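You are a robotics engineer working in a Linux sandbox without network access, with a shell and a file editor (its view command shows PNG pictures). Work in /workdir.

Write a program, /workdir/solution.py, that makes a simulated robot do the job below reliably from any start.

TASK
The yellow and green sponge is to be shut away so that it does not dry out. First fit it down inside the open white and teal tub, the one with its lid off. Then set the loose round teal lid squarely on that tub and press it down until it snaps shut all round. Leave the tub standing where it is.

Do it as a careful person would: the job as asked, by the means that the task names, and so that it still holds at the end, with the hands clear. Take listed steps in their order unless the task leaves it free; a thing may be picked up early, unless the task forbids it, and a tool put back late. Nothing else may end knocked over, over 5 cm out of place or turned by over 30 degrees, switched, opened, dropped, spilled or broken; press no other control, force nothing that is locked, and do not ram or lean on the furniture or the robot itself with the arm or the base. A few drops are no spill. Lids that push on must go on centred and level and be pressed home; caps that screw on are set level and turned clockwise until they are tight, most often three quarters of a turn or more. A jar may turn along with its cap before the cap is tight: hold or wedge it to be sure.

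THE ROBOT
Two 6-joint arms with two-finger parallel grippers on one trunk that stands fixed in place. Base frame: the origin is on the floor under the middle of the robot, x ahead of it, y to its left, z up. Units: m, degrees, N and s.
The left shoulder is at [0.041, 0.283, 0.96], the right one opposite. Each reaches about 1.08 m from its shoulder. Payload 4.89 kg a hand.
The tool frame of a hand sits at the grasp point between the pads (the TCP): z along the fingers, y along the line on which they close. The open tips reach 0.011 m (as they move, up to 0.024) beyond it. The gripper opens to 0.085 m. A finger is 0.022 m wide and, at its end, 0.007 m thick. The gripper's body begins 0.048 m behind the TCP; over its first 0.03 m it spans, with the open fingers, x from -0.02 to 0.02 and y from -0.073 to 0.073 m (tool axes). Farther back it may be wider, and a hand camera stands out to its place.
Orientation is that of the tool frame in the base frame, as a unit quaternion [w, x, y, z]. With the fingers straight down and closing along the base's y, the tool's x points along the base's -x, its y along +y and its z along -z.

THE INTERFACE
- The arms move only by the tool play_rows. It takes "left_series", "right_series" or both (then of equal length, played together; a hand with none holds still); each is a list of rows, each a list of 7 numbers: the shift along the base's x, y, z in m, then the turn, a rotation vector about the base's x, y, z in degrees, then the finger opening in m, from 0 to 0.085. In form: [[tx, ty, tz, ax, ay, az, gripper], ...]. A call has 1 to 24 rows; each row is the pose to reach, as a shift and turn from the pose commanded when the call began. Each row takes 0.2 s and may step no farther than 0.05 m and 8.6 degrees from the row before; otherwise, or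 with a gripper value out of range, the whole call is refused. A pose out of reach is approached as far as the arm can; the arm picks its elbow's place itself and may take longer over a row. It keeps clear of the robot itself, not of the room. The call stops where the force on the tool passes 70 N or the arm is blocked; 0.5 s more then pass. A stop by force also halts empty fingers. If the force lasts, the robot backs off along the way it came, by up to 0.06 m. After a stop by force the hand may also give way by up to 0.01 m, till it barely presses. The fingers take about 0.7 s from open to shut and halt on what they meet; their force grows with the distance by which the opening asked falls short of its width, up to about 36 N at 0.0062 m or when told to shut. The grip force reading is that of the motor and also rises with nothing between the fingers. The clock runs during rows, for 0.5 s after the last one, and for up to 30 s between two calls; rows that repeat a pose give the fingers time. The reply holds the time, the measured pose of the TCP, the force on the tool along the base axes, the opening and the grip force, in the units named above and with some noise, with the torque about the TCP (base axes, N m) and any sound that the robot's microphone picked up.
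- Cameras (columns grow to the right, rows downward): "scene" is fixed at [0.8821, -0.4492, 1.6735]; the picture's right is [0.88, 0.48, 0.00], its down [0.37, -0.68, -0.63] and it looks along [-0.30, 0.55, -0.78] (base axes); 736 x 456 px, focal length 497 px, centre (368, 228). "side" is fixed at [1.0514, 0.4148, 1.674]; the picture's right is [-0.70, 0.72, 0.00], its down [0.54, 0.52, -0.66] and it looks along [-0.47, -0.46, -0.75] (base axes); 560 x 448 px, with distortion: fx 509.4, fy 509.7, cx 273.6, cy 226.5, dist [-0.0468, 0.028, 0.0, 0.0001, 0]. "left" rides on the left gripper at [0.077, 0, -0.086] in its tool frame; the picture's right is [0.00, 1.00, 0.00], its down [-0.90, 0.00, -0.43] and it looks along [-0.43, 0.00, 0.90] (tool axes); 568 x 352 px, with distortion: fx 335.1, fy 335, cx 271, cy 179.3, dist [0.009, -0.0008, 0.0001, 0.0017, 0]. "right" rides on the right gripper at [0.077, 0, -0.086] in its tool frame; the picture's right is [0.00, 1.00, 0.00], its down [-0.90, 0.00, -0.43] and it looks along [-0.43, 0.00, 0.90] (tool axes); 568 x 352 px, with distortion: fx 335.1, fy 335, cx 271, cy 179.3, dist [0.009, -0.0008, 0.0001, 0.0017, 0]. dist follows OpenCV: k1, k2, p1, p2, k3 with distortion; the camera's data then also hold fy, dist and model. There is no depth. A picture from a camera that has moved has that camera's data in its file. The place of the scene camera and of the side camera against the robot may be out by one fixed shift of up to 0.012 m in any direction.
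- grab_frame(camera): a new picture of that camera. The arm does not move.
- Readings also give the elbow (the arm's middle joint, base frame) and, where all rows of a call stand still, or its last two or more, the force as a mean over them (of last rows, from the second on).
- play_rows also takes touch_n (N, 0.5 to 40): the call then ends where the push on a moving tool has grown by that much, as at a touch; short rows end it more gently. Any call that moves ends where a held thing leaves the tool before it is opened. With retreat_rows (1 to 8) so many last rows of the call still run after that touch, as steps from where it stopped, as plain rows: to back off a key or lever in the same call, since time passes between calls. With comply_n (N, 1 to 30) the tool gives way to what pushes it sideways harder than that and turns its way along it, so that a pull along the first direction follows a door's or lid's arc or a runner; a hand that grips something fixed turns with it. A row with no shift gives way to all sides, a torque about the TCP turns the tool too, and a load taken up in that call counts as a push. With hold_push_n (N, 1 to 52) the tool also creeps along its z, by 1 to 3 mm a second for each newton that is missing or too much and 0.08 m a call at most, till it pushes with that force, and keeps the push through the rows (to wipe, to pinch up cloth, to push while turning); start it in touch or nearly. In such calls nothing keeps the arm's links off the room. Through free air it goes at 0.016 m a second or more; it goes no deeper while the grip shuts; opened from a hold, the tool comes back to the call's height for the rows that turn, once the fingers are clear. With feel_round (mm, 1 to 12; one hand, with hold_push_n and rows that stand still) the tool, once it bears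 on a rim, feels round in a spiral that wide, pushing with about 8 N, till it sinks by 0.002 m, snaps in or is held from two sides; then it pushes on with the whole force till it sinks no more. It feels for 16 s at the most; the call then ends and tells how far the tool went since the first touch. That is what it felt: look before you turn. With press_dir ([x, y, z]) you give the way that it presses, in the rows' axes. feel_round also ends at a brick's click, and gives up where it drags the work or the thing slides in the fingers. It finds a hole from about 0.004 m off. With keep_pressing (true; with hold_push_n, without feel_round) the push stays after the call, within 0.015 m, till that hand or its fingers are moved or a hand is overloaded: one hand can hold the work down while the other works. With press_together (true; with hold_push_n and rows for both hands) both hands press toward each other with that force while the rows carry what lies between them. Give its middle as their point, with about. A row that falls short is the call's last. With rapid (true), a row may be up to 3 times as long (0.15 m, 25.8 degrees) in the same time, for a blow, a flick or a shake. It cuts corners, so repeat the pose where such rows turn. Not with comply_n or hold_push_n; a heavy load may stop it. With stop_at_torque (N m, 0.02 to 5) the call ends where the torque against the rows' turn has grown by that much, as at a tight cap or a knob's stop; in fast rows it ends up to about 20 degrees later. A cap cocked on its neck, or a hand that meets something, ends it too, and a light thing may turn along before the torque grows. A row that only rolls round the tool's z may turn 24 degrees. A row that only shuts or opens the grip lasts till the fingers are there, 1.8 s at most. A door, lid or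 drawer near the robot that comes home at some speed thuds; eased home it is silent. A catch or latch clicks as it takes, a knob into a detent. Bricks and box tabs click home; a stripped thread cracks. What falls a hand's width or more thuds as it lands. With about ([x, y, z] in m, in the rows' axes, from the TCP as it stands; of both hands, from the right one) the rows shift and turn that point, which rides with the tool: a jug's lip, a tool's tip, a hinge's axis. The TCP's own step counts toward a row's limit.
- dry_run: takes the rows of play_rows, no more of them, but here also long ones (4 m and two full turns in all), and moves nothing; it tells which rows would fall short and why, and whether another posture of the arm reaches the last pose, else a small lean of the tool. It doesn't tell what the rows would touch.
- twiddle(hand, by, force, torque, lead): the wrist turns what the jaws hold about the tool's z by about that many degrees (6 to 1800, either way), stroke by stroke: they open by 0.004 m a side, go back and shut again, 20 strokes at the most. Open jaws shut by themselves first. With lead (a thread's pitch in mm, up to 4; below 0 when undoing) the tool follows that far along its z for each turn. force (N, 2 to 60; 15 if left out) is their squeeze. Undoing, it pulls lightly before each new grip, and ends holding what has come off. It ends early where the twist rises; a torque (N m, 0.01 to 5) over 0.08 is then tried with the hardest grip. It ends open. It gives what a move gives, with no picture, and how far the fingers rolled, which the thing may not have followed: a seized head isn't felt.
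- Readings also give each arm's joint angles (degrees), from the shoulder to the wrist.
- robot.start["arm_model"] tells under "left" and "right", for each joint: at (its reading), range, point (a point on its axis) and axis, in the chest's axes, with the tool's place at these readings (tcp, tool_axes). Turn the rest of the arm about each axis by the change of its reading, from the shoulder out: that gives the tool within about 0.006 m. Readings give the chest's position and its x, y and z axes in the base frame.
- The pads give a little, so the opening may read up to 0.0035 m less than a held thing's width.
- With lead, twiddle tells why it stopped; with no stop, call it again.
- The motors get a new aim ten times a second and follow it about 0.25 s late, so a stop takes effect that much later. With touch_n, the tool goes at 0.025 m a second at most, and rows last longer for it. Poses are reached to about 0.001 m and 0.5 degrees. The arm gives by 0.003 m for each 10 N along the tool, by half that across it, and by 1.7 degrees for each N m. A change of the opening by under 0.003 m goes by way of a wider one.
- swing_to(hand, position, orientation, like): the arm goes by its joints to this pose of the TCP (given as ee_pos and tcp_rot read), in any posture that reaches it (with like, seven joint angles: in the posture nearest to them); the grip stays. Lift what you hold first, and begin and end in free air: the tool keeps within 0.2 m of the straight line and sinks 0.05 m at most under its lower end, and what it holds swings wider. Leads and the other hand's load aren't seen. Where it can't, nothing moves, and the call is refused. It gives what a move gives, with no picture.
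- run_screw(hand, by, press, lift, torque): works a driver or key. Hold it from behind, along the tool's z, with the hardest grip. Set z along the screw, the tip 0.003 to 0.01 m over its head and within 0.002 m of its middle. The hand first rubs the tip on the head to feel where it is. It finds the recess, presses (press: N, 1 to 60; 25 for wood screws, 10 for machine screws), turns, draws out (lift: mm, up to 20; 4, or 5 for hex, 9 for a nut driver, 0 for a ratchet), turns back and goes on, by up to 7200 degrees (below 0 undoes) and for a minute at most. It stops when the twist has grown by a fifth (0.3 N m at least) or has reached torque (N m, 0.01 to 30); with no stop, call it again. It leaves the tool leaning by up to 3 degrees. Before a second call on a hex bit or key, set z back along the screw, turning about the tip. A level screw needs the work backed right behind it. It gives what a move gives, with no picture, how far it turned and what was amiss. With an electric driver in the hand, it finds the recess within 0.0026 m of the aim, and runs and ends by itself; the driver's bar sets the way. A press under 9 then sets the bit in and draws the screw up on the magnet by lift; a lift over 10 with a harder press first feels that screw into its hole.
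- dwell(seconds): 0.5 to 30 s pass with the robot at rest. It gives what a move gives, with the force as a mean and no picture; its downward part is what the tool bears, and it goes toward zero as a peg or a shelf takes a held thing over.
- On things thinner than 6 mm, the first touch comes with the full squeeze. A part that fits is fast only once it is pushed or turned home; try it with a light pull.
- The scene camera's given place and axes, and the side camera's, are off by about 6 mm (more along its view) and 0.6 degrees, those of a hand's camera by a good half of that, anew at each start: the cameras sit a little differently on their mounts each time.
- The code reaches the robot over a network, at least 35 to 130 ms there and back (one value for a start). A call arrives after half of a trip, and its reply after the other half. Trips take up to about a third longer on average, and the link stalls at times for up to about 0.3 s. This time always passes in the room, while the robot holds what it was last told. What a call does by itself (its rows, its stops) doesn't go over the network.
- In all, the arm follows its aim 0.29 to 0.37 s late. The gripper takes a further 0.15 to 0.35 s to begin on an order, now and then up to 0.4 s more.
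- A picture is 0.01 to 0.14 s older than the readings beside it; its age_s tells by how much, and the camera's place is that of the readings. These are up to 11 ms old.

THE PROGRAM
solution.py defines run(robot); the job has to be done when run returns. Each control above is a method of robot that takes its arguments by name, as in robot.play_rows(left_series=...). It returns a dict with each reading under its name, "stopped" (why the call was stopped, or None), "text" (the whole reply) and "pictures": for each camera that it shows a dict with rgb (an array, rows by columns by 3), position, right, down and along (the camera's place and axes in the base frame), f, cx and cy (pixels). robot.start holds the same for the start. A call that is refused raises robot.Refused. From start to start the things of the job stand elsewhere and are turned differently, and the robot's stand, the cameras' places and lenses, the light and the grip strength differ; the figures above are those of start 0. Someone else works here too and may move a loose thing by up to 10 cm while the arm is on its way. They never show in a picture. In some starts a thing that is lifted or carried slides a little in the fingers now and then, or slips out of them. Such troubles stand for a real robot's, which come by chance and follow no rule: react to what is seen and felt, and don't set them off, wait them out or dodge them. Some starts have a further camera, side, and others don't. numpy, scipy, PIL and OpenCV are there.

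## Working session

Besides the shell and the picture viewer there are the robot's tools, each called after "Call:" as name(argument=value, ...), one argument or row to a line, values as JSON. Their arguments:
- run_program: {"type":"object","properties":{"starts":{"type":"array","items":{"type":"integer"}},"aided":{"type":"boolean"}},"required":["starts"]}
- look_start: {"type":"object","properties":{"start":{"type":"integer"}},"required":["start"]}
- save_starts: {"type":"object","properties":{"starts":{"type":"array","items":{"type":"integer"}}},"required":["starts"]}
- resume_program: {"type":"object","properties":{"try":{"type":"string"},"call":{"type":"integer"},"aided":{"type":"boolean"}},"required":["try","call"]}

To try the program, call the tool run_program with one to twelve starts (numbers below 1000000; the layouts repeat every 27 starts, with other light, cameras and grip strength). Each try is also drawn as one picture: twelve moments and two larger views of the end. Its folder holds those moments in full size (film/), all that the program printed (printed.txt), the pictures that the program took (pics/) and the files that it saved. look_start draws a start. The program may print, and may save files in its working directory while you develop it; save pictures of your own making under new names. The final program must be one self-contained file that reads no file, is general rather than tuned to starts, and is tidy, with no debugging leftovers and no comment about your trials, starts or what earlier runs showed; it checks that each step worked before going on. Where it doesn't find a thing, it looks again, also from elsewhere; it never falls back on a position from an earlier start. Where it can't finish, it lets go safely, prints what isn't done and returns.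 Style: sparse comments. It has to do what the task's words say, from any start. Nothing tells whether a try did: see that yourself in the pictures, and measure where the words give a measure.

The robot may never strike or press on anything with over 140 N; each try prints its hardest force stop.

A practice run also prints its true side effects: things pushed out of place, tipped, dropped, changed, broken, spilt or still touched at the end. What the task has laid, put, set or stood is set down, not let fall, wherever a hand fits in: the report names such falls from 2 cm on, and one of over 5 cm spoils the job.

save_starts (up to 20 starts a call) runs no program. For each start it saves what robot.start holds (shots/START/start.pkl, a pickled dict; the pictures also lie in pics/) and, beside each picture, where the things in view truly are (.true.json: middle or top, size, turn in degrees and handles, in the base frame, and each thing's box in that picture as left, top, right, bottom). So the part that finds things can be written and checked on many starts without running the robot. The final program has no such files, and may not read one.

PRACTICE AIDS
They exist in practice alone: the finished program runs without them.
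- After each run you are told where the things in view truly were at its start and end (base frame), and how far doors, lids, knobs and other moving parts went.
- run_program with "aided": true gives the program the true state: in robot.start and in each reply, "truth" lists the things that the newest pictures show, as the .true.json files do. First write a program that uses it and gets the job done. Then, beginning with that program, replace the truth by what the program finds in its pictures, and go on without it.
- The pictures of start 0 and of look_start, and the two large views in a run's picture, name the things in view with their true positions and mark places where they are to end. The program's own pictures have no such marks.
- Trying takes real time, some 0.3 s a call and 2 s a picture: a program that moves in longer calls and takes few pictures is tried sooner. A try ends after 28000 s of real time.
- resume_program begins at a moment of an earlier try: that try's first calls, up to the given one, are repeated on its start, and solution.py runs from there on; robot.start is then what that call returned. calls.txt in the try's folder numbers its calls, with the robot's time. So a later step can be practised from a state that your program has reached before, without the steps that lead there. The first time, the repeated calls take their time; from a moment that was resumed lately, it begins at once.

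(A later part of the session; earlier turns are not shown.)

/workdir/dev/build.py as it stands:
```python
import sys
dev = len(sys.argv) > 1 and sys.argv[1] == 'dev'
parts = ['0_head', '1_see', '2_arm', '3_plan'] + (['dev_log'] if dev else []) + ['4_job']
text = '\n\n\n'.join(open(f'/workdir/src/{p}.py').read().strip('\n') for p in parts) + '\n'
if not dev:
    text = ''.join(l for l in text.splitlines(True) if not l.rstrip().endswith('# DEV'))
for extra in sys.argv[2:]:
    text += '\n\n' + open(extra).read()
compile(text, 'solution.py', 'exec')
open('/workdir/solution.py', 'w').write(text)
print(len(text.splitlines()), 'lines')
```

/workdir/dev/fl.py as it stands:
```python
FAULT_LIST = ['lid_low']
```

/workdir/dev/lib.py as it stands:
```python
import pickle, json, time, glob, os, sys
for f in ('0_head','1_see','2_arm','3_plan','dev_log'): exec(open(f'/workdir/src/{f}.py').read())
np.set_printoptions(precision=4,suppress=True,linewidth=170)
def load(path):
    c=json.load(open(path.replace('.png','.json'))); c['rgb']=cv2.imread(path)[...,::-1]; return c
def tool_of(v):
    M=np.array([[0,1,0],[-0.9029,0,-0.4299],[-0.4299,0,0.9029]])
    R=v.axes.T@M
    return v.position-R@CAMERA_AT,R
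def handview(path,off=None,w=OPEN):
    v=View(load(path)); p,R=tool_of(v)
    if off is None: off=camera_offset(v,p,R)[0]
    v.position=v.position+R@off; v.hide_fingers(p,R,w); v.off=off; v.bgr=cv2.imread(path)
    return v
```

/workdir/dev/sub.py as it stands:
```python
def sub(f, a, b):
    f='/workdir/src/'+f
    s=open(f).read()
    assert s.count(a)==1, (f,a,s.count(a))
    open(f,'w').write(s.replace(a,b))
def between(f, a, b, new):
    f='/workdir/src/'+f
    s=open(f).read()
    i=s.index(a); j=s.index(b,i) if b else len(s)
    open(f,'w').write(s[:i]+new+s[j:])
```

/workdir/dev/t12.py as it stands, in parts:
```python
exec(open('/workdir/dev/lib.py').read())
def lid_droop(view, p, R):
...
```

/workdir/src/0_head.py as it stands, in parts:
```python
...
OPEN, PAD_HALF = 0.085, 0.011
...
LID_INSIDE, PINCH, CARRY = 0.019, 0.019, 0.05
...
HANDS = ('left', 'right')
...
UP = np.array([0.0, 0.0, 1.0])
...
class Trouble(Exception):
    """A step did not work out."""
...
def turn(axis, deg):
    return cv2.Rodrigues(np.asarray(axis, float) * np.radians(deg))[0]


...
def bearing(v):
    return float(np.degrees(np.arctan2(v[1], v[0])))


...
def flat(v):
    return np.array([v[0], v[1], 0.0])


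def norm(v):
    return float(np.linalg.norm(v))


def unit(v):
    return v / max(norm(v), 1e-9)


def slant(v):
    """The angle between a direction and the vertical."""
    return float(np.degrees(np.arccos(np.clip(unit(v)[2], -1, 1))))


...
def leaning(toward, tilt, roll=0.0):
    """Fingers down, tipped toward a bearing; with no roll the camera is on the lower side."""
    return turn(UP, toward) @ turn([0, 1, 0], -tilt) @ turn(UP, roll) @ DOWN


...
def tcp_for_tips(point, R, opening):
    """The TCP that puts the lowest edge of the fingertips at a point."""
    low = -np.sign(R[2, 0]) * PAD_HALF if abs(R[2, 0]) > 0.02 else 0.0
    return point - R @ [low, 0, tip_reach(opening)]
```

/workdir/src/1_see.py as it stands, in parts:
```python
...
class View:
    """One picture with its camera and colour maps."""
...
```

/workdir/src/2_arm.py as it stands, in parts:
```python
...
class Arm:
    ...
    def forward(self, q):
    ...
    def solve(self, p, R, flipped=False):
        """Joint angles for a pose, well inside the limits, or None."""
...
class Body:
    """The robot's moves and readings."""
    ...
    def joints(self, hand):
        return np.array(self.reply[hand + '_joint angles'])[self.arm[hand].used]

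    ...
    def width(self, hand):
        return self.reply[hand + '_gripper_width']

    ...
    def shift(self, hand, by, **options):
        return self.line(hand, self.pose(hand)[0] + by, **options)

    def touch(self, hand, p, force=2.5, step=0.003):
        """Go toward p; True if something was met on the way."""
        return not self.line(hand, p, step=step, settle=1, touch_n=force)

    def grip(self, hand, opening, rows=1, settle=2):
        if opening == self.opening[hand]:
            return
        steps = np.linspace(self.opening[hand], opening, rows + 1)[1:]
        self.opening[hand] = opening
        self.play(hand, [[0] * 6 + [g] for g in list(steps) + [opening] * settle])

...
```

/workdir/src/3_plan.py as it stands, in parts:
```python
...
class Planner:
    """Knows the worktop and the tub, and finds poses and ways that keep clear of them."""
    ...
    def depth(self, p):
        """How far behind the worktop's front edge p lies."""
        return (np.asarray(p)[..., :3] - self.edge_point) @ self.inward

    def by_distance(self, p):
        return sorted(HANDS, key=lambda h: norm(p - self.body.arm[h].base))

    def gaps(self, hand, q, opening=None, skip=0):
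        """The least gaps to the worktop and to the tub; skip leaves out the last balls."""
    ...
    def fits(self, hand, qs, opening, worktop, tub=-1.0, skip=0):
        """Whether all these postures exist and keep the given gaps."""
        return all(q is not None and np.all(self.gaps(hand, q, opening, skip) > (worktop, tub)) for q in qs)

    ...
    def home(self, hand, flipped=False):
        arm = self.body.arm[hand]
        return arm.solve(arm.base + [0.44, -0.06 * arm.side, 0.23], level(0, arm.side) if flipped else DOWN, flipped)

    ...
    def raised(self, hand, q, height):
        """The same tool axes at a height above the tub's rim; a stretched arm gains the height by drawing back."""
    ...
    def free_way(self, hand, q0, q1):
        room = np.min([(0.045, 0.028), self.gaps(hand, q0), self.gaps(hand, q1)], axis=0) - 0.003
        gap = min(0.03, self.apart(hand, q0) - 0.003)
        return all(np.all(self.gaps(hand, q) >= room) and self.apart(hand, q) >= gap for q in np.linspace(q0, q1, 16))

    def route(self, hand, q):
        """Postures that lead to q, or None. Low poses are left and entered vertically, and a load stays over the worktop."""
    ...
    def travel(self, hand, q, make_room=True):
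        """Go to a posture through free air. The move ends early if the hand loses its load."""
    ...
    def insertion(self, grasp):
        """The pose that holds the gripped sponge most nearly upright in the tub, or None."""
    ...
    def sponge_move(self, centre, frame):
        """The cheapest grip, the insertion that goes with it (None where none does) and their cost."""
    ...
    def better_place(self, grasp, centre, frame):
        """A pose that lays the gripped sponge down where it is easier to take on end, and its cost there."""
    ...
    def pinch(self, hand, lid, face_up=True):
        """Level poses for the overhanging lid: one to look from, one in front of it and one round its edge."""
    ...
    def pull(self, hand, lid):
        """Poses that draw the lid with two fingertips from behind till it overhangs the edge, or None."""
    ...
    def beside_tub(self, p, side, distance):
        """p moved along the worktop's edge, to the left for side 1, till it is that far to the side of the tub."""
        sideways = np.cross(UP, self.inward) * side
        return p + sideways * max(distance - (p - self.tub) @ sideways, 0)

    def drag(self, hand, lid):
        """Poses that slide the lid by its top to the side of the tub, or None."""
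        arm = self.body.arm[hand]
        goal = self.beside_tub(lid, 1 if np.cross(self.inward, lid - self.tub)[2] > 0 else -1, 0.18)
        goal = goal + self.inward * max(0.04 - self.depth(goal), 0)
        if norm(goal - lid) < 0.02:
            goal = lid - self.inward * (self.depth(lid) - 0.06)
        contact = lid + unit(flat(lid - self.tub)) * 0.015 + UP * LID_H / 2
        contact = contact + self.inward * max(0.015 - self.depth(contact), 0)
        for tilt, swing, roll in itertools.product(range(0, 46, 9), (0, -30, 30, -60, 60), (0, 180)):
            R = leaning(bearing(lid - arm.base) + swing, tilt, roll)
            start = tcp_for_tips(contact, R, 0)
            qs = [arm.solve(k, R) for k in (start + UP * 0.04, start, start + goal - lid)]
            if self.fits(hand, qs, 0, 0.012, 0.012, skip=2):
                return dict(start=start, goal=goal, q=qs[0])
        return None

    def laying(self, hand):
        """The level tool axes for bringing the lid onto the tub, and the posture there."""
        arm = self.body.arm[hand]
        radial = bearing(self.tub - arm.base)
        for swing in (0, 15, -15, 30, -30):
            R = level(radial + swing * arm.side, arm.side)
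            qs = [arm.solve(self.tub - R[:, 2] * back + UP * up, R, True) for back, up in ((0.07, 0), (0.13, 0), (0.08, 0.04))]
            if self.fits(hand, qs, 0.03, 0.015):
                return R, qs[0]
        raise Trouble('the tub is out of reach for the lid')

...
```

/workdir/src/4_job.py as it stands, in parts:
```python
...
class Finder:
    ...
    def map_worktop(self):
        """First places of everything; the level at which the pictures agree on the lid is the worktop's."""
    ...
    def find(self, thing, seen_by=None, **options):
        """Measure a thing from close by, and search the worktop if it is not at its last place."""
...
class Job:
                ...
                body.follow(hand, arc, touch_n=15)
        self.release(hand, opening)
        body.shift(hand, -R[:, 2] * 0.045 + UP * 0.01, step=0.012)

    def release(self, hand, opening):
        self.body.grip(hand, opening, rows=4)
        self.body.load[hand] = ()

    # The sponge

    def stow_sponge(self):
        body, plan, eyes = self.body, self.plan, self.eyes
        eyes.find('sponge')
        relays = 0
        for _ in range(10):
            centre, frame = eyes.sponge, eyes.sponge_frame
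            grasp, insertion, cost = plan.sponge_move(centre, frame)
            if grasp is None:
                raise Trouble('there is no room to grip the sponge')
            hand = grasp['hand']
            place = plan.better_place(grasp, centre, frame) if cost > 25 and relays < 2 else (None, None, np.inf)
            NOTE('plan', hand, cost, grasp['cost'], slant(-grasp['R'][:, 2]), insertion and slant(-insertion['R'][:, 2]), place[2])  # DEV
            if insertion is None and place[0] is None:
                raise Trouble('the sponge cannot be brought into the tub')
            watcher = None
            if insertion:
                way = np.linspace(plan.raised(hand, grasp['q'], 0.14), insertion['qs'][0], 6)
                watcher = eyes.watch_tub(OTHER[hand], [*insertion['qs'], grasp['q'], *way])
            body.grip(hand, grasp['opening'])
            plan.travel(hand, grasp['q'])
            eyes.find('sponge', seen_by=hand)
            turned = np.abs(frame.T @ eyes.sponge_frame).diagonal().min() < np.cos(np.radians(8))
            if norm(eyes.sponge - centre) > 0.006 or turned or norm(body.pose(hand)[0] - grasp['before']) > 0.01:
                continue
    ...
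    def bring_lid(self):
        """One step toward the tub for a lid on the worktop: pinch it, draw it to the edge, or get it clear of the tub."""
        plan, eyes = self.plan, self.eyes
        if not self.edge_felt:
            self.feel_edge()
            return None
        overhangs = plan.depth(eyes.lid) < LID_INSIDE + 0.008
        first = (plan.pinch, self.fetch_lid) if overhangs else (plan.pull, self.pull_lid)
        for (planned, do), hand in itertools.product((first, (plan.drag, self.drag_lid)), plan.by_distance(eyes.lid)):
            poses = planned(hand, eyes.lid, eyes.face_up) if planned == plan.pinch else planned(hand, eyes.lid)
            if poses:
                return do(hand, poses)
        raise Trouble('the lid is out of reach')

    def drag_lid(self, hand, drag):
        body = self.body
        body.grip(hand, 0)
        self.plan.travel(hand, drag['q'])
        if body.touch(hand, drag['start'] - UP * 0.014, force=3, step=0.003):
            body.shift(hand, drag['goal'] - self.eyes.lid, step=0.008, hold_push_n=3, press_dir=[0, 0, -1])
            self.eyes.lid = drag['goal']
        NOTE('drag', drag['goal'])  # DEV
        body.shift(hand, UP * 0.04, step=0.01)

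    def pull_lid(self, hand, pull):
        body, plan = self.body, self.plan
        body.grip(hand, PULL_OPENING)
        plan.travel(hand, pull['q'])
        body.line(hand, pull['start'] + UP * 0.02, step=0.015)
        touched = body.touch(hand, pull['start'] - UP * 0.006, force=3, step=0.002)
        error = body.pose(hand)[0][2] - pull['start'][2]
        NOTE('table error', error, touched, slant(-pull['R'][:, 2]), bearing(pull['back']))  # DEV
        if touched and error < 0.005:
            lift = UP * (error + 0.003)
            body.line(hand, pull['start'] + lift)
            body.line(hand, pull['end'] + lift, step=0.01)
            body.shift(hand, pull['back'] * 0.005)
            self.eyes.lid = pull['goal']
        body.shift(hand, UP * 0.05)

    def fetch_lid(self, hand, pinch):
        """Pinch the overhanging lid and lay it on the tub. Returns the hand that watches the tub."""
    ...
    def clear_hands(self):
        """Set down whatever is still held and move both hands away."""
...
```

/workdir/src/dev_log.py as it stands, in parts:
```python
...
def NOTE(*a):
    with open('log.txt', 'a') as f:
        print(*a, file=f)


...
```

```bash
cd /workdir && python3 - <<'E'
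import re,glob,numpy as np
for f in sorted(glob.glob('runs/*/log.txt'))+sorted(glob.glob('runs/*/printed.txt')):
    last={}; 
    for l in open(f):
        if not l.startswith('  #'): continue
        m=re.search(r'\[\s*(-?[\d.]+), (-?[\d.]+), (-?[\d.]+)\] F',l)
        if not m: continue
        tcp=np.array(list(map(float,m.groups())))
        for n,x,y,z in re.findall(r'(sponge|tub|lid)\[(-?[\d.]+), (-?[\d.]+), (-?[\d.]+)\]',l):
            p=np.array([float(x),float(y),float(z)])
            if n in last and np.linalg.norm(p-last[n])>0.012 and np.linalg.norm(p-tcp)>0.12 and abs(p[2]-last[n][2])<0.003: print(f,l[:30],n,last[n],p)
            last[n]=p
E
echo "FAULT_LIST = ['sponge_low','sponge_high','sponge_near','sponge_rim','sponge_over','lid_low']" > dev/fl.py; python3 dev/build.py dev dev/fl.py dev/fault.py
python3 - <<'E'
import pickle,random
F=['sponge_low','sponge_high','sponge_near','sponge_rim','sponge_over','lid_low']
for s in range(40):
    st=pickle.load(open(f'/workdir/shots/{s}/start.pkl','rb'))
    print(s,random.Random(str(st['left_ee_pos'])+str(st['right_ee_pos'])).choice(F),end='; ')
E
```

```text
runs/020_start28/log.txt   #75 162.0 l 12  [0.7887, 0.0 sponge [ 0.853 -0.039  0.909] [ 0.887 -0.102  0.909]
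runs/020_start28/log.txt   #75 162.0 l 12  [0.7887, 0.0 tub [ 0.86  -0.033  0.921] [ 0.893 -0.094  0.921]
runs/020_start28/log.txt   #80 172.3 l 14  [0.8238, -0. sponge [ 0.887 -0.102  0.909] [ 0.92  -0.161  0.909]
runs/020_start28/log.txt   #80 172.3 l 14  [0.8238, -0. tub [ 0.893 -0.094  0.921] [ 0.922 -0.152  0.921]
runs/020_start28/log.txt   #85 182.9 l 17  [0.8553, -0. sponge [ 0.92  -0.161  0.909] [ 0.954 -0.209  0.909]
runs/020_start28/log.txt   #85 182.9 l 17  [0.8553, -0. tub [ 0.922 -0.152  0.921] [ 0.953 -0.2    0.921]
runs/020_start28/log.txt   #90 194.4 l 19  [0.8884, -0. sponge [ 0.954 -0.209  0.909] [ 0.987 -0.254  0.91 ]
runs/020_start28/log.txt   #90 194.4 l 19  [0.8884, -0. tub [ 0.953 -0.2    0.921] [ 0.983 -0.245  0.921]
runs/020_start31/log.txt   #101 218.9 l 6  [0.7907, -0. sponge [ 0.858 -0.045  0.909] [ 0.85  -0.055  0.91 ]
runs/020_start31/log.txt   #101 218.9 l 6  [0.7907, -0. tub [ 0.867 -0.042  0.921] [ 0.858 -0.05   0.921]
runs/020_start32/log.txt   #80 186.2 l 9  [0.7461, 0.05 sponge [0.807 0.021 0.909] [ 0.834 -0.046  0.909]
runs/020_start32/log.txt   #80 186.2 l 9  [0.7461, 0.05 tub [0.816 0.02  0.921] [ 0.843 -0.043  0.921]
runs/020_start32/log.txt   #85 197.1 l 12  [0.7764, -0. sponge [ 0.834 -0.046  0.909] [ 0.864 -0.1    0.91 ]
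runs/020_start32/log.txt   #85 197.1 l 12  [0.7764, -0. tub [ 0.843 -0.043  0.921] [ 0.872 -0.094  0.921]
runs/020_start32/log.txt   #90 206.8 l 14  [0.8037, -0. sponge [ 0.864 -0.1    0.91 ] [ 0.894 -0.155  0.909]
runs/020_start32/log.txt   #90 206.8 l 14  [0.8037, -0. tub [ 0.872 -0.094  0.921] [ 0.898 -0.145  0.921]
runs/020_start32/log.txt   #95 217.4 l 16  [0.833, -0.1 sponge [ 0.894 -0.155  0.909] [ 0.927 -0.208  0.909]
runs/020_start32/log.txt   #95 217.4 l 16  [0.833, -0.1 tub [ 0.898 -0.145  0.921] [ 0.927 -0.197  0.921]
runs/020_start32/log.txt   #100 228.7 l 18  [0.8611, -0 sponge [ 0.928 -0.208  0.909] [ 0.96  -0.256  0.909]
runs/020_start32/log.txt   #100 228.7 l 18  [0.8611, -0 tub [ 0.928 -0.198  0.921] [ 0.956 -0.247  0.921]
runs/010_start2/printed.txt   #64 147.0 l 7  [0.856, 0.140 sponge [0.944 0.121 0.909] [0.997 0.06  0.909]
runs/010_start2/printed.txt   #64 147.0 l 7  [0.856, 0.140 tub [0.933 0.113 0.921] [0.989 0.051 0.921]
1535 lines
0 sponge_near; 1 sponge_rim; 2 sponge_low; 3 sponge_rim; 4 sponge_rim; 5 sponge_near; 6 sponge_high; 7 sponge_near; 8 sponge_high; 9 sponge_high; 10 sponge_near; 11 sponge_rim; 12 sponge_over; 13 lid_low; 14 lid_low; 15 lid_low; 16 sponge_high; 17 sponge_rim; 18 sponge_high; 19 sponge_low; 20 sponge_near; 21 sponge_near; 22 sponge_over; 23 sponge_low; 24 sponge_high; 25 sponge_near; 26 sponge_over; 27 sponge_high; 28 sponge_low; 29 sponge_near; 30 sponge_high; 31 sponge_over; 32 sponge_over; 33 sponge_low; 34 sponge_near; 35 sponge_over; 36 lid_low; 37 lid_low; 38 sponge_over; 39 sponge_over; 
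```

Call:
run_program(
  starts=[13,36,1,4,12,22,5,20,6,19],
  aided=true,
)

```text
start 13: the program ran to its end; ended at 345 s after 156 calls; force stops 0; side effects: none; picture: runs/027_start13/film.png
truly, at the start (base frame, m): sponge middle [0.727, -0.149, 0.874]; stain powder tub middle [0.723, 0.055, 0.921], turned 30.0 degrees
truly, at the end (base frame, m): sponge middle [0.716, 0.051, 0.909]; stain powder tub middle [0.723, 0.052, 0.921], turned 29.0 degrees; lid middle [0.723, 0.052, 0.982], turned -118.0 degrees
truly, parts that move: top drawer slides from 0 (shut) to 440 (open) mm: 0 at the start, 0 to 0 on the way, 0 at the end; right cupboard door turns from 0 (shut) to 95 (open) degrees: 0 at the start, 0 to 0 on the way, 0 at the end
fault lid_low
The sponge is in the tub and the lid has snapped shut.

start 36: the program ran to its end; ended at 375 s after 160 calls; force stops 0; side effects: none; picture: runs/027_start36/film.png
truly, at the start (base frame, m): sponge middle [0.825, -0.27, 0.874]; stain powder tub middle [0.895, 0.02, 0.921], turned -117.0 degrees
truly, at the end (base frame, m): sponge middle [0.885, 0.015, 0.909]; stain powder tub middle [0.894, 0.016, 0.921], turned -117.0 degrees
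truly, parts that move: top drawer slides from 0 (shut) to 440 (open) mm: 0 at the start, 0 to 0 on the way, 0 at the end; right cupboard door turns from 0 (shut) to 95 (open) degrees: 0 at the start, 0 to 0 on the way, 0 at the end
fault lid_low
The sponge is in the tub and the lid has snapped shut.

start 1: the program ran to its end; ended at 247 s after 112 calls; force stops 0; side effects: none; picture: runs/027_start1/film.png
truly, at the start (base frame, m): sponge middle [0.896, -0.232, 0.874]; stain powder tub middle [0.863, -0.033, 0.921], turned -112.0 degrees
truly, at the end (base frame, m): sponge middle [0.863, -0.036, 0.909]; stain powder tub middle [0.863, -0.033, 0.921], turned -111.0 degrees
truly, parts that move: top drawer slides from 0 (shut) to 440 (open) mm: 0 at the start, 0 to 0 on the way, 0 at the end; second drawer slides from 0 (shut) to 440 (open) mm: 0 at the start, 0 to 0 on the way, 0 at the end; right cupboard door turns from 0 (shut) to 95 (open) degrees: 0 at the start, 0 to 0 on the way, 0 at the end
fault sponge_rim
The sponge is in the tub and the lid has snapped shut.

start 4: the program ran to its end; ended at 303 s after 133 calls; force stops 0; side effects: none; picture: runs/027_start4/film.png
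truly, at the start (base frame, m): sponge middle [0.924, -0.208, 0.874]; stain powder tub middle [0.87, -0.04, 0.921], turned 2.0 degrees
truly, at the end (base frame, m): sponge middle [0.874, -0.048, 0.909]; stain powder tub middle [0.872, -0.041, 0.921], turned 3.0 degrees
truly, parts that move: top drawer slides from 0 (shut) to 440 (open) mm: 0 at the start, 0 to 0 on the way, 0 at the end; second drawer slides from 0 (shut) to 440 (open) mm: 0 at the start, 0 to 0 on the way, 0 at the end; right cupboard door turns from 0 (shut) to 95 (open) degrees: 0 at the start, 0 to 0 on the way, 0 at the end
fault sponge_rim
The sponge is in the tub and the lid has snapped shut.

start 12: the program ran to its end; ended at 260 s after 113 calls; force stops 0; side effects: none; picture: runs/027_start12/film.png
truly, at the start (base frame, m): sponge middle [0.712, -0.135, 0.874]; stain powder tub middle [0.703, 0.108, 0.921], turned -77.0 degrees; lid middle [0.77, 0.25, 0.863], turned -90.0 degrees
truly, at the end (base frame, m): sponge middle [0.7, 0.118, 0.909]; stain powder tub middle [0.7, 0.116, 0.921], turned -78.0 degrees; lid middle [0.7, 0.116, 0.982], turned -120.0 degrees
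truly, parts that move: top drawer slides from 0 (shut) to 440 (open) mm: 0 at the start, 0 to 0 on the way, 0 at the end; second drawer slides from 0 (shut) to 440 (open) mm: 0 at the start, 0 to 0 on the way, 0 at the end; right cupboard door turns from 0 (shut) to 95 (open) degrees: 0 at the start, 0 to 0 on the way, 0 at the end
fault sponge_over
The sponge is in the tub and the lid has snapped shut.

start 22: the program ran to its end; ended at 255 s after 113 calls; force stops 0; side effects: none; picture: runs/027_start22/film.png
truly, at the start (base frame, m): sponge middle [0.918, -0.225, 0.874]; stain powder tub middle [0.879, -0.059, 0.921], turned -55.0 degrees
truly, at the end (base frame, m): sponge middle [0.876, -0.053, 0.91]; stain powder tub middle [0.879, -0.06, 0.921], turned -55.0 degrees
truly, parts that move: top drawer slides from 0 (shut) to 440 (open) mm: 0 at the start, 0 to 0 on the way, 0 at the end; second drawer slides from 0 (shut) to 440 (open) mm: 0 at the start, 0 to 0 on the way, 0 at the end; right cupboard door turns from 0 (shut) to 95 (open) degrees: 0 at the start, 0 to 0 on the way, 0 at the end
fault sponge_over
The sponge is in the tub and the lid has snapped shut.

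start 5: the program ran to its end; ended at 291 s after 129 calls; force stops 0; side effects: none; picture: runs/027_start5/film.png
truly, at the start (base frame, m): sponge middle [0.763, -0.29, 0.874]; stain powder tub middle [0.82, 0.023, 0.921], turned 57.0 degrees
truly, at the end (base frame, m): sponge middle [0.826, 0.018, 0.909]; stain powder tub middle [0.826, 0.016, 0.921], turned 49.0 degrees
truly, parts that move: top drawer slides from 0 (shut) to 440 (open) mm: 0 at the start, 0 to 0 on the way, 0 at the end; right cupboard door turns from 0 (shut) to 95 (open) degrees: 0 at the start, 0 to 0 on the way, 0 at the end
fault sponge_near
The sponge is in the tub and the lid has snapped shut.

start 20: the program ran to its end; ended at 124 s after 57 calls; force stops 0; side effects: sponge was dropped, not set down; picture: runs/027_start20/film.png
truly, at the start (base frame, m): sponge middle [0.905, -0.262, 0.874]; stain powder tub middle [0.889, -0.08, 0.921], turned 50.0 degrees
truly, at the end (base frame, m): sponge middle [0.894, -0.185, 0.874]; stain powder tub middle [0.889, -0.08, 0.921], turned 50.0 degrees
truly, parts that move: top drawer slides from 0 (shut) to 440 (open) mm: 0 at the start, 0 to 0 on the way, 0 at the end; second drawer slides from 0 (shut) to 440 (open) mm: 0 at the start, 0 to 0 on the way, 0 at the end
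fault sponge_near
Not done: the sponge is not in the tub and the lid is not on (there is no room to grip the sponge).

start 6: the program ran to its end; ended at 308 s after 134 calls; force stops 0; side effects: none; picture: runs/027_start6/film.png
truly, at the start (base frame, m): sponge middle [0.813, -0.227, 0.874]; stain powder tub middle [0.886, -0.095, 0.921], turned -107.0 degrees
truly, at the end (base frame, m): sponge middle [0.879, -0.103, 0.909]; stain powder tub middle [0.885, -0.1, 0.921], turned -107.0 degrees
truly, parts that move: top drawer slides from 0 (shut) to 440 (open) mm: 0 at the start, 0 to 0 on the way, 0 at the end; second drawer slides from 0 (shut) to 440 (open) mm: 0 at the start, 0 to 0 on the way, 0 at the end; right cupboard door turns from 0 (shut) to 95 (open) degrees: 0 at the start, 0 to 0 on the way, 0 at the end
fault sponge_high
The sponge is in the tub and the lid has snapped shut.

start 19: the program ran to its end; ended at 284 s after 132 calls; force stops 0; side effects: none; picture: runs/027_start19/film.png
truly, at the start (base frame, m): sponge middle [0.796, -0.255, 0.874]; stain powder tub middle [0.786, 0.02, 0.921], turned 87.0 degrees
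truly, at the end (base frame, m): sponge middle [0.776, 0.013, 0.909]; stain powder tub middle [0.784, 0.02, 0.921], turned 88.0 degrees
truly, parts that move: top drawer slides from 0 (shut) to 440 (open) mm: 0 at the start, 0 to 0 on the way, 0 at the end; right cupboard door turns from 0 (shut) to 95 (open) degrees: 0 at the start, 0 to 0 on the way, 0 at the end
fault sponge_low
The sponge is in the tub and the lid has snapped shut.
```

```bash
cd /workdir && python3 - <<'E'
exec(open('/workdir/dev/sub.py').read())
between('3_plan.py','    def drag(self, hand, lid):','    def laying(','''    def drag(self, hand, thing):
        """Poses that slide a thing by its top to the side of the tub, or else toward the edge; or None."""
        arm = self.body.arm[hand]
        goal = self.beside_tub(thing, 1 if np.cross(self.inward, thing - self.tub)[2] > 0 else -1, 0.18)
        goal = goal + self.inward * max(0.04 - self.depth(goal), 0)
        if norm(goal - thing) < 0.02:
            goal = thing - self.inward * (self.depth(thing) - 0.06)
        contact = thing + unit(flat(thing - self.tub)) * 0.012 + UP * (thing[2] - self.table)
        contact = contact + self.inward * max(0.015 - self.depth(contact), 0)
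        for tilt, swing, roll in itertools.product(range(0, 46, 9), (0, -30, 30, -60, 60), (0, 180, 90, -90)):
            R = leaning(bearing(thing - arm.base) + swing, tilt, roll)
            start = tcp_for_tips(contact, R, 0)
            qs = [arm.solve(k, R) for k in (start + UP * 0.04, start, start + goal - thing)]
            if self.fits(hand, qs, 0, 0.012, 0.012, skip=2):
                return dict(start=start, by=goal - thing, q=qs[0])
        return None

''')
between('4_job.py','    def drag_lid(self, hand, drag):','    def pull_lid(','')
sub('4_job.py','''    # The sponge
''','''    def drag(self, thing):
        """Slide a thing that cannot be gripped where it lies, with the shut fingers on its top. Returns its new place."""
        body, plan = self.body, self.plan
        for hand in plan.by_distance(thing):
            drag = plan.drag(hand, thing)
            if drag:
                body.grip(hand, 0)
                plan.travel(hand, drag['q'])
                body.touch(hand, drag['start'] - UP * 0.014, force=3, step=0.003)
                body.shift(hand, drag['by'], step=0.008, hold_push_n=3, press_dir=[0, 0, -1])
                body.shift(hand, UP * 0.05, step=0.01)
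                NOTE('drag', drag['by'])  # DEV
                return thing + drag['by']
        raise Trouble('it lies out of reach')

    # The sponge
''')
between('4_job.py','''        overhangs = plan.depth(eyes.lid)''','''    def pull_lid(''','''        overhangs = plan.depth(eyes.lid) < LID_INSIDE + 0.008
        for hand in plan.by_distance(eyes.lid):
            poses = plan.pinch(hand, eyes.lid, eyes.face_up) if overhangs else plan.pull(hand, eyes.lid)
            if poses:
                return self.fetch_lid(hand, poses) if overhangs else self.pull_lid(hand, poses)
        eyes.lid = self.drag(eyes.lid)
        return None

''')
between('4_job.py','''            if grasp is None:
                raise''','''            watcher = None
            if insertion:''','''            place = plan.better_place(grasp, centre, frame) if grasp and cost > 25 and relays < 2 else (None, None, np.inf)
            NOTE('plan', grasp and (grasp['hand'], cost, grasp['cost'], slant(-grasp['R'][:, 2])), insertion and slant(-insertion['R'][:, 2]), place[2])  # DEV
            if insertion is None and place[0] is None:
                eyes.sponge = self.drag(centre)
                eyes.find('sponge')
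                continue
            hand = grasp['hand']
''')
E
cat > dev/resume_tail.py <<'E'

def run(robot):
    job = Job(robot)
    for h in HANDS: job.body.opening[h] = round(job.body.width(h), 3)
    job.eyes.map_worktop()
    job.stow_sponge()
    job.clear_hands()
E
python3 dev/build.py dev dev/resume_tail.py; tail -3 runs/027_start20/calls.txt
```

```text
1515 lines
55 116.1 s grab_frame
56 121.8 s play_rows
57 124.0 s play_rows
```

Call:
resume_program(
  try="runs/027_start20",
  call=57,
  aided=true,
)

```text
start 20: the program crashed; ended at 124 s after 0 calls; force stops 0; side effects: sponge was dropped, not set down; picture: runs/028_start20/film.png
truly, at the start (base frame, m): sponge middle [0.905, -0.262, 0.874]; stain powder tub middle [0.889, -0.08, 0.921], turned 50.0 degrees
truly, at the end (base frame, m): sponge middle [0.894, -0.185, 0.874]; stain powder tub middle [0.889, -0.08, 0.921], turned 50.0 degrees
truly, parts that move: top drawer slides from 0 (shut) to 440 (open) mm: 0 at the start, 0 to 0 on the way, 0 at the end; second drawer slides from 0 (shut) to 440 (open) mm: 0 at the start, 0 to 0 on the way, 0 at the end
Traceback (most recent call last):
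  File "solution.py", line 1511, in run
    job = Job(robot)
  File "solution.py", line 1112, in __init__
    self.body = Body(robot)
                ~~~~^^^^^^^
  File "solution.py", line 501, in __init__
    self.view(hand, robot.start)
    ~~~~~~~~~^^^^^^^^^^^^^^^^^^^
  File "solution.py", line 504, in view
    view = View(reply['pictures'][camera])
                ~~~~~~~~~~~~~~~~~^^^^^^^^
KeyError: 'left'
```

```bash
cd /workdir && cat dev/ex.py | head -20; cat > dev/resume_head.py <<'E'

def resumed(robot, start):
    import pickle
    first = pickle.load(open(f'/workdir/shots/{start}/start.pkl', 'rb'))
    now = robot.start
    robot.start = first
    job = Job(robot)
    job.body.reply = now
    for h in HANDS: job.body.opening[h] = min(OPEN, round(job.body.width(h), 3))
    return job
E
cat > dev/resume_tail.py <<'E'
def run(robot):
    job = resumed(robot, 20)
    job.eyes.map_worktop()
    job.stow_sponge()
    job.clear_hands()
E
python3 dev/build.py dev dev/resume_head.py dev/resume_tail.py
```

```text
def mini(robot, left=0.0, right=OPEN):
    b = Body.__new__(Body)
    b.robot, b.reply = robot, robot.start
    b.opening = {'left': left, 'right': right}
    def st(tag, hand='left'):
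        r = b.reply
        t, u = TRUE(r, 'lid'), TRUE(r, 'stain powder tub')
        off = np.round((np.array(t['centre']) - u['centre']) * 1000)[:2] if t and u else None
        print(tag, r[hand + '_ee_pos'], r[hand + '_contact_force'], 'off', off, t and (t['centre'][2], t.get('tilt')), u and u['centre'][:2], 'stop' if r['stopped'] else '')
    return b, st
1525 lines
```

Call:
resume_program(
  try="runs/027_start20",
  call=57,
  aided=true,
)

```text
start 20: the program crashed; ended at 184 s after 24 calls; force stops 0; side effects: none; picture: runs/029_start20/film.png
truly, at the start (base frame, m): sponge middle [0.905, -0.262, 0.874]; stain powder tub middle [0.889, -0.08, 0.921], turned 50.0 degrees
truly, at the end (base frame, m): sponge middle [0.894, -0.26, 0.874]; stain powder tub middle [0.889, -0.08, 0.921], turned 50.0 degrees; right blue trainer middle [1.12, -0.346, 0.914], turned 1.0 degrees; top drawer middle [0.897, -0.258, 0.705], slid to 0.0 (shut 0.0, open 0.44); left brown Gresparo loafer middle [1.13, -0.055, 0.9], turned 0.0 degrees; left white tennis shoe middle [1.21, -0.2, 0.908], turned 6.0 degrees; left cream trainer middle [1.155, -0.495, 0.921], turned -5.0 degrees; brown wax tin's lid middle [1.02, 0.07, 0.878], turned -90.0 degrees; brown wax tin middle [1.02, 0.07, 0.869], turned -90.0 degrees
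truly, parts that move: top drawer slides from 0 (shut) to 440 (open) mm: 0 at the start, 0 to 0 on the way, 0 at the end; second drawer slides from 0 (shut) to 440 (open) mm: 0 at the start, 0 to 0 on the way, 0 at the end
Traceback (most recent call last):
  File "solution.py", line 1524, in run
    job.stow_sponge()
    ~~~~~~~~~~~~~~~^^
  File "solution.py", line 1171, in stow_sponge
    plan.travel(hand, grasp['q'])
    ~~~~~~~~~~~^^^^^^^^^^^^^^^^^^
  File "solution.py", line 701, in travel
    raise Trouble(f'the {hand} arm found no free way')
<run_path>.Trouble: the right arm found no free way
```

```bash
cd /workdir && cut -c1-230 runs/029_start20/log.txt | tail -32
```

```text
  #1 126.8 l 9  [0.6001, 0.2173, 1.2518] F [0.3, -0.1, -0.6] w 0.0854 0.0  sponge[0.894, -0.185, 0.874] er tub[0.889, -0.08, 0.921] lid[0.82, 0.2, 0.863]
  #2 129.3 r 9  [0.6003, -0.219, 1.2499] F [-0.5, 0.6, 1.1] w 0.0852 0.1  sponge[0.894, -0.185, 0.874] er tub[0.889, -0.08, 0.921] lid[0.82, 0.2, 0.863]
  #3 look scene
  #4 look side
  #5 look left
  #6 look right
  #7 139.0 r 24  [0.8017, -0.1144, 1.1115] F [0.8, 0.9, 0.5] w 0.0852 0.0  sponge[0.894, -0.185, 0.874] er tub[0.889, -0.08, 0.921] lid[0.82, 0.2, 0.863]
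  #8 141.1 r 7  [0.8128, -0.1049, 1.0993] F [0.4, -0.6, -0.5] w 0.0852 0.0  sponge[0.894, -0.185, 0.874] er tub[0.889, -0.08, 0.921] lid[0.82, 0.2, 0.863]
  #9 look right
  rim [ 0.889  -0.0804  0.9824] 0.9583333333333334
map 3.8875484466552734 0.8573923505659842 [0.684  0.204  0.8574] [1. 0. 0.] [ 0.889  -0.0804  0.9824] [ 0.891  -0.18    0.8884] [0.819  0.204  0.8622] {'left': (array([ 0.0004, -0.0042,  0.0035]), 0.7742209434509277), 'right': (ar
  #10 144.4 r 8  [0.8105, -0.2019, 1.0045] F [0.1, 0.5, -0.1] w 0.0852 0.1  sponge[0.894, -0.185, 0.874] er tub[0.889, -0.08, 0.921] lid[0.82, 0.2, 0.863]
  #11 look right
  sponge [ 0.8953 -0.1849  0.8729] 150.4343928531399 [0. 0. 1.] 0.9323924779891968
plan None None inf
  #12 146.7 r 3  [0.8105, -0.2019, 1.0044] F [0.2, 0.7, -0.1] w 0.0002 19.8  sponge[0.894, -0.185, 0.874] er tub[0.889, -0.08, 0.921] lid[0.82, 0.2, 0.863]
  #13 148.4 r 5  [0.8111, -0.2017, 1.1214] F [0.2, -0.1, 0.4] w 0.0002 19.5  sponge[0.894, -0.185, 0.874] er tub[0.889, -0.08, 0.921] lid[0.82, 0.2, 0.863]
  #14 154.0 r 24  [0.8807, -0.1997, 1.046] F [-0.1, 0.8, 0.1] w 0.0002 19.6  sponge[0.894, -0.185, 0.874] er tub[0.889, -0.08, 0.921] lid[0.82, 0.2, 0.863]
  #15 159.2 r 23  [0.8964, -0.1977, 0.9624] F [-0.2, 0.6, 0.4] w 0.0002 19.6  sponge[0.894, -0.185, 0.874] er tub[0.889, -0.08, 0.921] lid[0.82, 0.2, 0.863]
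  #16 160.7 r 4  [0.8968, -0.1963, 0.9532] F [-0.6, -0.7, 0.0] w 0.0002 19.4  sponge[0.894, -0.185, 0.874] er tub[0.889, -0.08, 0.921] lid[0.82, 0.2, 0.863]
  #17 164.6 r 20 {'touch_n': 3} [0.8952, -0.1971, 0.9115] F [-0.2, -1.0, 2.8] w 0.0002 15.7 ['stopped in row 17 (right hand): TOUCH'] sponge[0.894, -0.185, 0.874] er tub[0.889, -0.08, 0.921] lid[0.82, 0.2, 0.863]
  #18 167.8 r 12 {'hold_push_n': 3, 'press_dir': [0, 0, -1]} [0.8953, -0.2725, 0.9102] F [0.3, 1.3, 1.8] w 0.0002 16.0  sponge[0.894, -0.258, 0.875] er tub[0.889, -0.08, 0.921] lid[0.82, 0.2, 0.863]
  #19 170.1 r 8  [0.895, -0.2733, 0.9602] F [-0.1, 0.2, -0.7] w 0.0002 19.6  sponge[0.894, -0.26, 0.874] er tub[0.889, -0.08, 0.921] lid[0.82, 0.2, 0.863]
drag [ 0.     -0.0756  0.    ]
  #20 172.2 r 3  [0.895, -0.2733, 0.9601] F [0.2, -0.4, 0.2] w 0.0845 0.1  sponge[0.894, -0.26, 0.874] er tub[0.889, -0.08, 0.921] lid[0.82, 0.2, 0.863]
  #21 173.9 r 5  [0.8957, -0.2587, 1.0141] F [0.6, -0.3, -0.3] w 0.0845 0.0  sponge[0.894, -0.26, 0.874] er tub[0.889, -0.08, 0.921] lid[0.82, 0.2, 0.863]
  #22 look right
  sponge [ 0.8948 -0.2599  0.8729] 150.401422883564 [0. 0. 1.] 0.9298710823059082
plan ('right', np.float64(12.472052804015338), np.float64(4.472052804015337), 59.99999999999999) 19.999999999999993 inf
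  #23 179.1 l 21  [0.8914, 0.0445, 1.0979] F [0.6, 0.7, -0.1] w 0.0854 0.0  sponge[0.894, -0.26, 0.874] er tub[0.889, -0.08, 0.921] lid[0.82, 0.2, 0.863]
  #24 184.1 l 21  [0.5006, 0.3603, 1.1902] F [0.0, 0.6, 0.0] w 0.0854 0.1  sponge[0.894, -0.26, 0.874] er tub[0.889, -0.08, 0.921]
```

```bash
cd /workdir && ls runs/029_start20/pics; cat > dev/t13.py <<'E'
exec(open('dev/lib.py').read())
class Rb: pass
def put(b,h,q):
    full=np.zeros(7); full[b.arm[h].used]=q; b.reply=dict(b.reply); b.reply[h+'_joint angles']=full
rb=Rb(); rb.start=pickle.load(open(f'shots/20/start.pkl','rb'))
b=Body(rb); P=Planner(b); P.table=0.8574; P.edge_point=np.array([.684,0,0.858]); P.inward=np.array([1.,0,0]); P.tub=np.array([.889,-.0804,.9824])
h='right'
v=View(load(sorted(glob.glob('runs/029_start20/pics/*right.png'))[-1])); p,R=tool_of(v)
q0=b.arm[h].solve(p,Rotation.from_matrix(R).as_matrix()); put(b,h,q0); put(b,'left',P.home('left'))
g,i,c=P.sponge_move(np.array([0.8948,-0.2599,0.8729]),turn(UP,150.4))
q=g['q']; print(q0,q,b.arm[h].forward(q)[0],P.gaps(h,q0),P.gaps(h,q))
for z in (-0.02,0.14,0.22):
    up=P.raised(h,q0,z); over=P.raised(h,q,z); print(z,up,over,b.arm[h].forward(over)[0],P.free_way(h,q0,up),P.free_way(h,up,over),P.free_way(h,over,q))
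    print([P.gaps(h,k).round(3) for k in np.linspace(over,q,8)])
print(P.route(h,q))
E
python3 dev/t13.py
```

```text
081_scene.json
081_scene.png
082_side.json
082_side.png
083_left.json
083_left.png
084_right.json
084_right.png
088_right.json
088_right.png
090_right.json
090_right.png
104_right.json
104_right.png
[  1.8648  56.0452  25.4278  81.5161  90.0676 -99.4374] [  15.7544   46.0961   89.7207  186.4219  128.0292 -153.1645] [ 0.8246 -0.22    0.9298] [0.1452 0.1138] [0.0614 0.0226]
-0.02 [  1.8648  56.0452  25.4278  81.5161  90.0676 -99.4374] [  15.7544   43.0357   89.3863  183.0274  128.0292 -153.1648] [ 0.8246 -0.22    0.9624] True False True
[array([0.094, 0.023]), array([0.089, 0.022]), array([0.085, 0.022]), array([0.08 , 0.022]), array([0.075, 0.022]), array([0.071, 0.022]), array([0.066, 0.022]), array([0.061, 0.023])]
0.14 [   1.1713   45.2108   29.2688   74.5263   90.0668 -100.1309] [  15.7546   31.223    82.4245  164.2527  128.03   -153.1641] [ 0.8246 -0.22    1.1224] True True False
[array([0.254, 0.13 ]), array([0.226, 0.104]), array([0.198, 0.079]), array([0.17 , 0.053]), array([0.143, 0.031]), array([0.115, 0.018]), array([0.088, 0.019]), array([0.061, 0.023])]
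0.22 [   0.7827   45.8722   15.4075   61.3301   90.0661 -100.5195] [  15.7546   27.7437   75.5198  153.8691  128.0303 -153.1644] [ 0.8246 -0.22    1.2024] True True False
[array([0.334, 0.206]), array([0.294, 0.166]), array([0.254, 0.127]), array([0.214, 0.09 ]), array([0.175, 0.055]), array([0.136, 0.023]), array([0.098, 0.016]), array([0.061, 0.023])]
None
```

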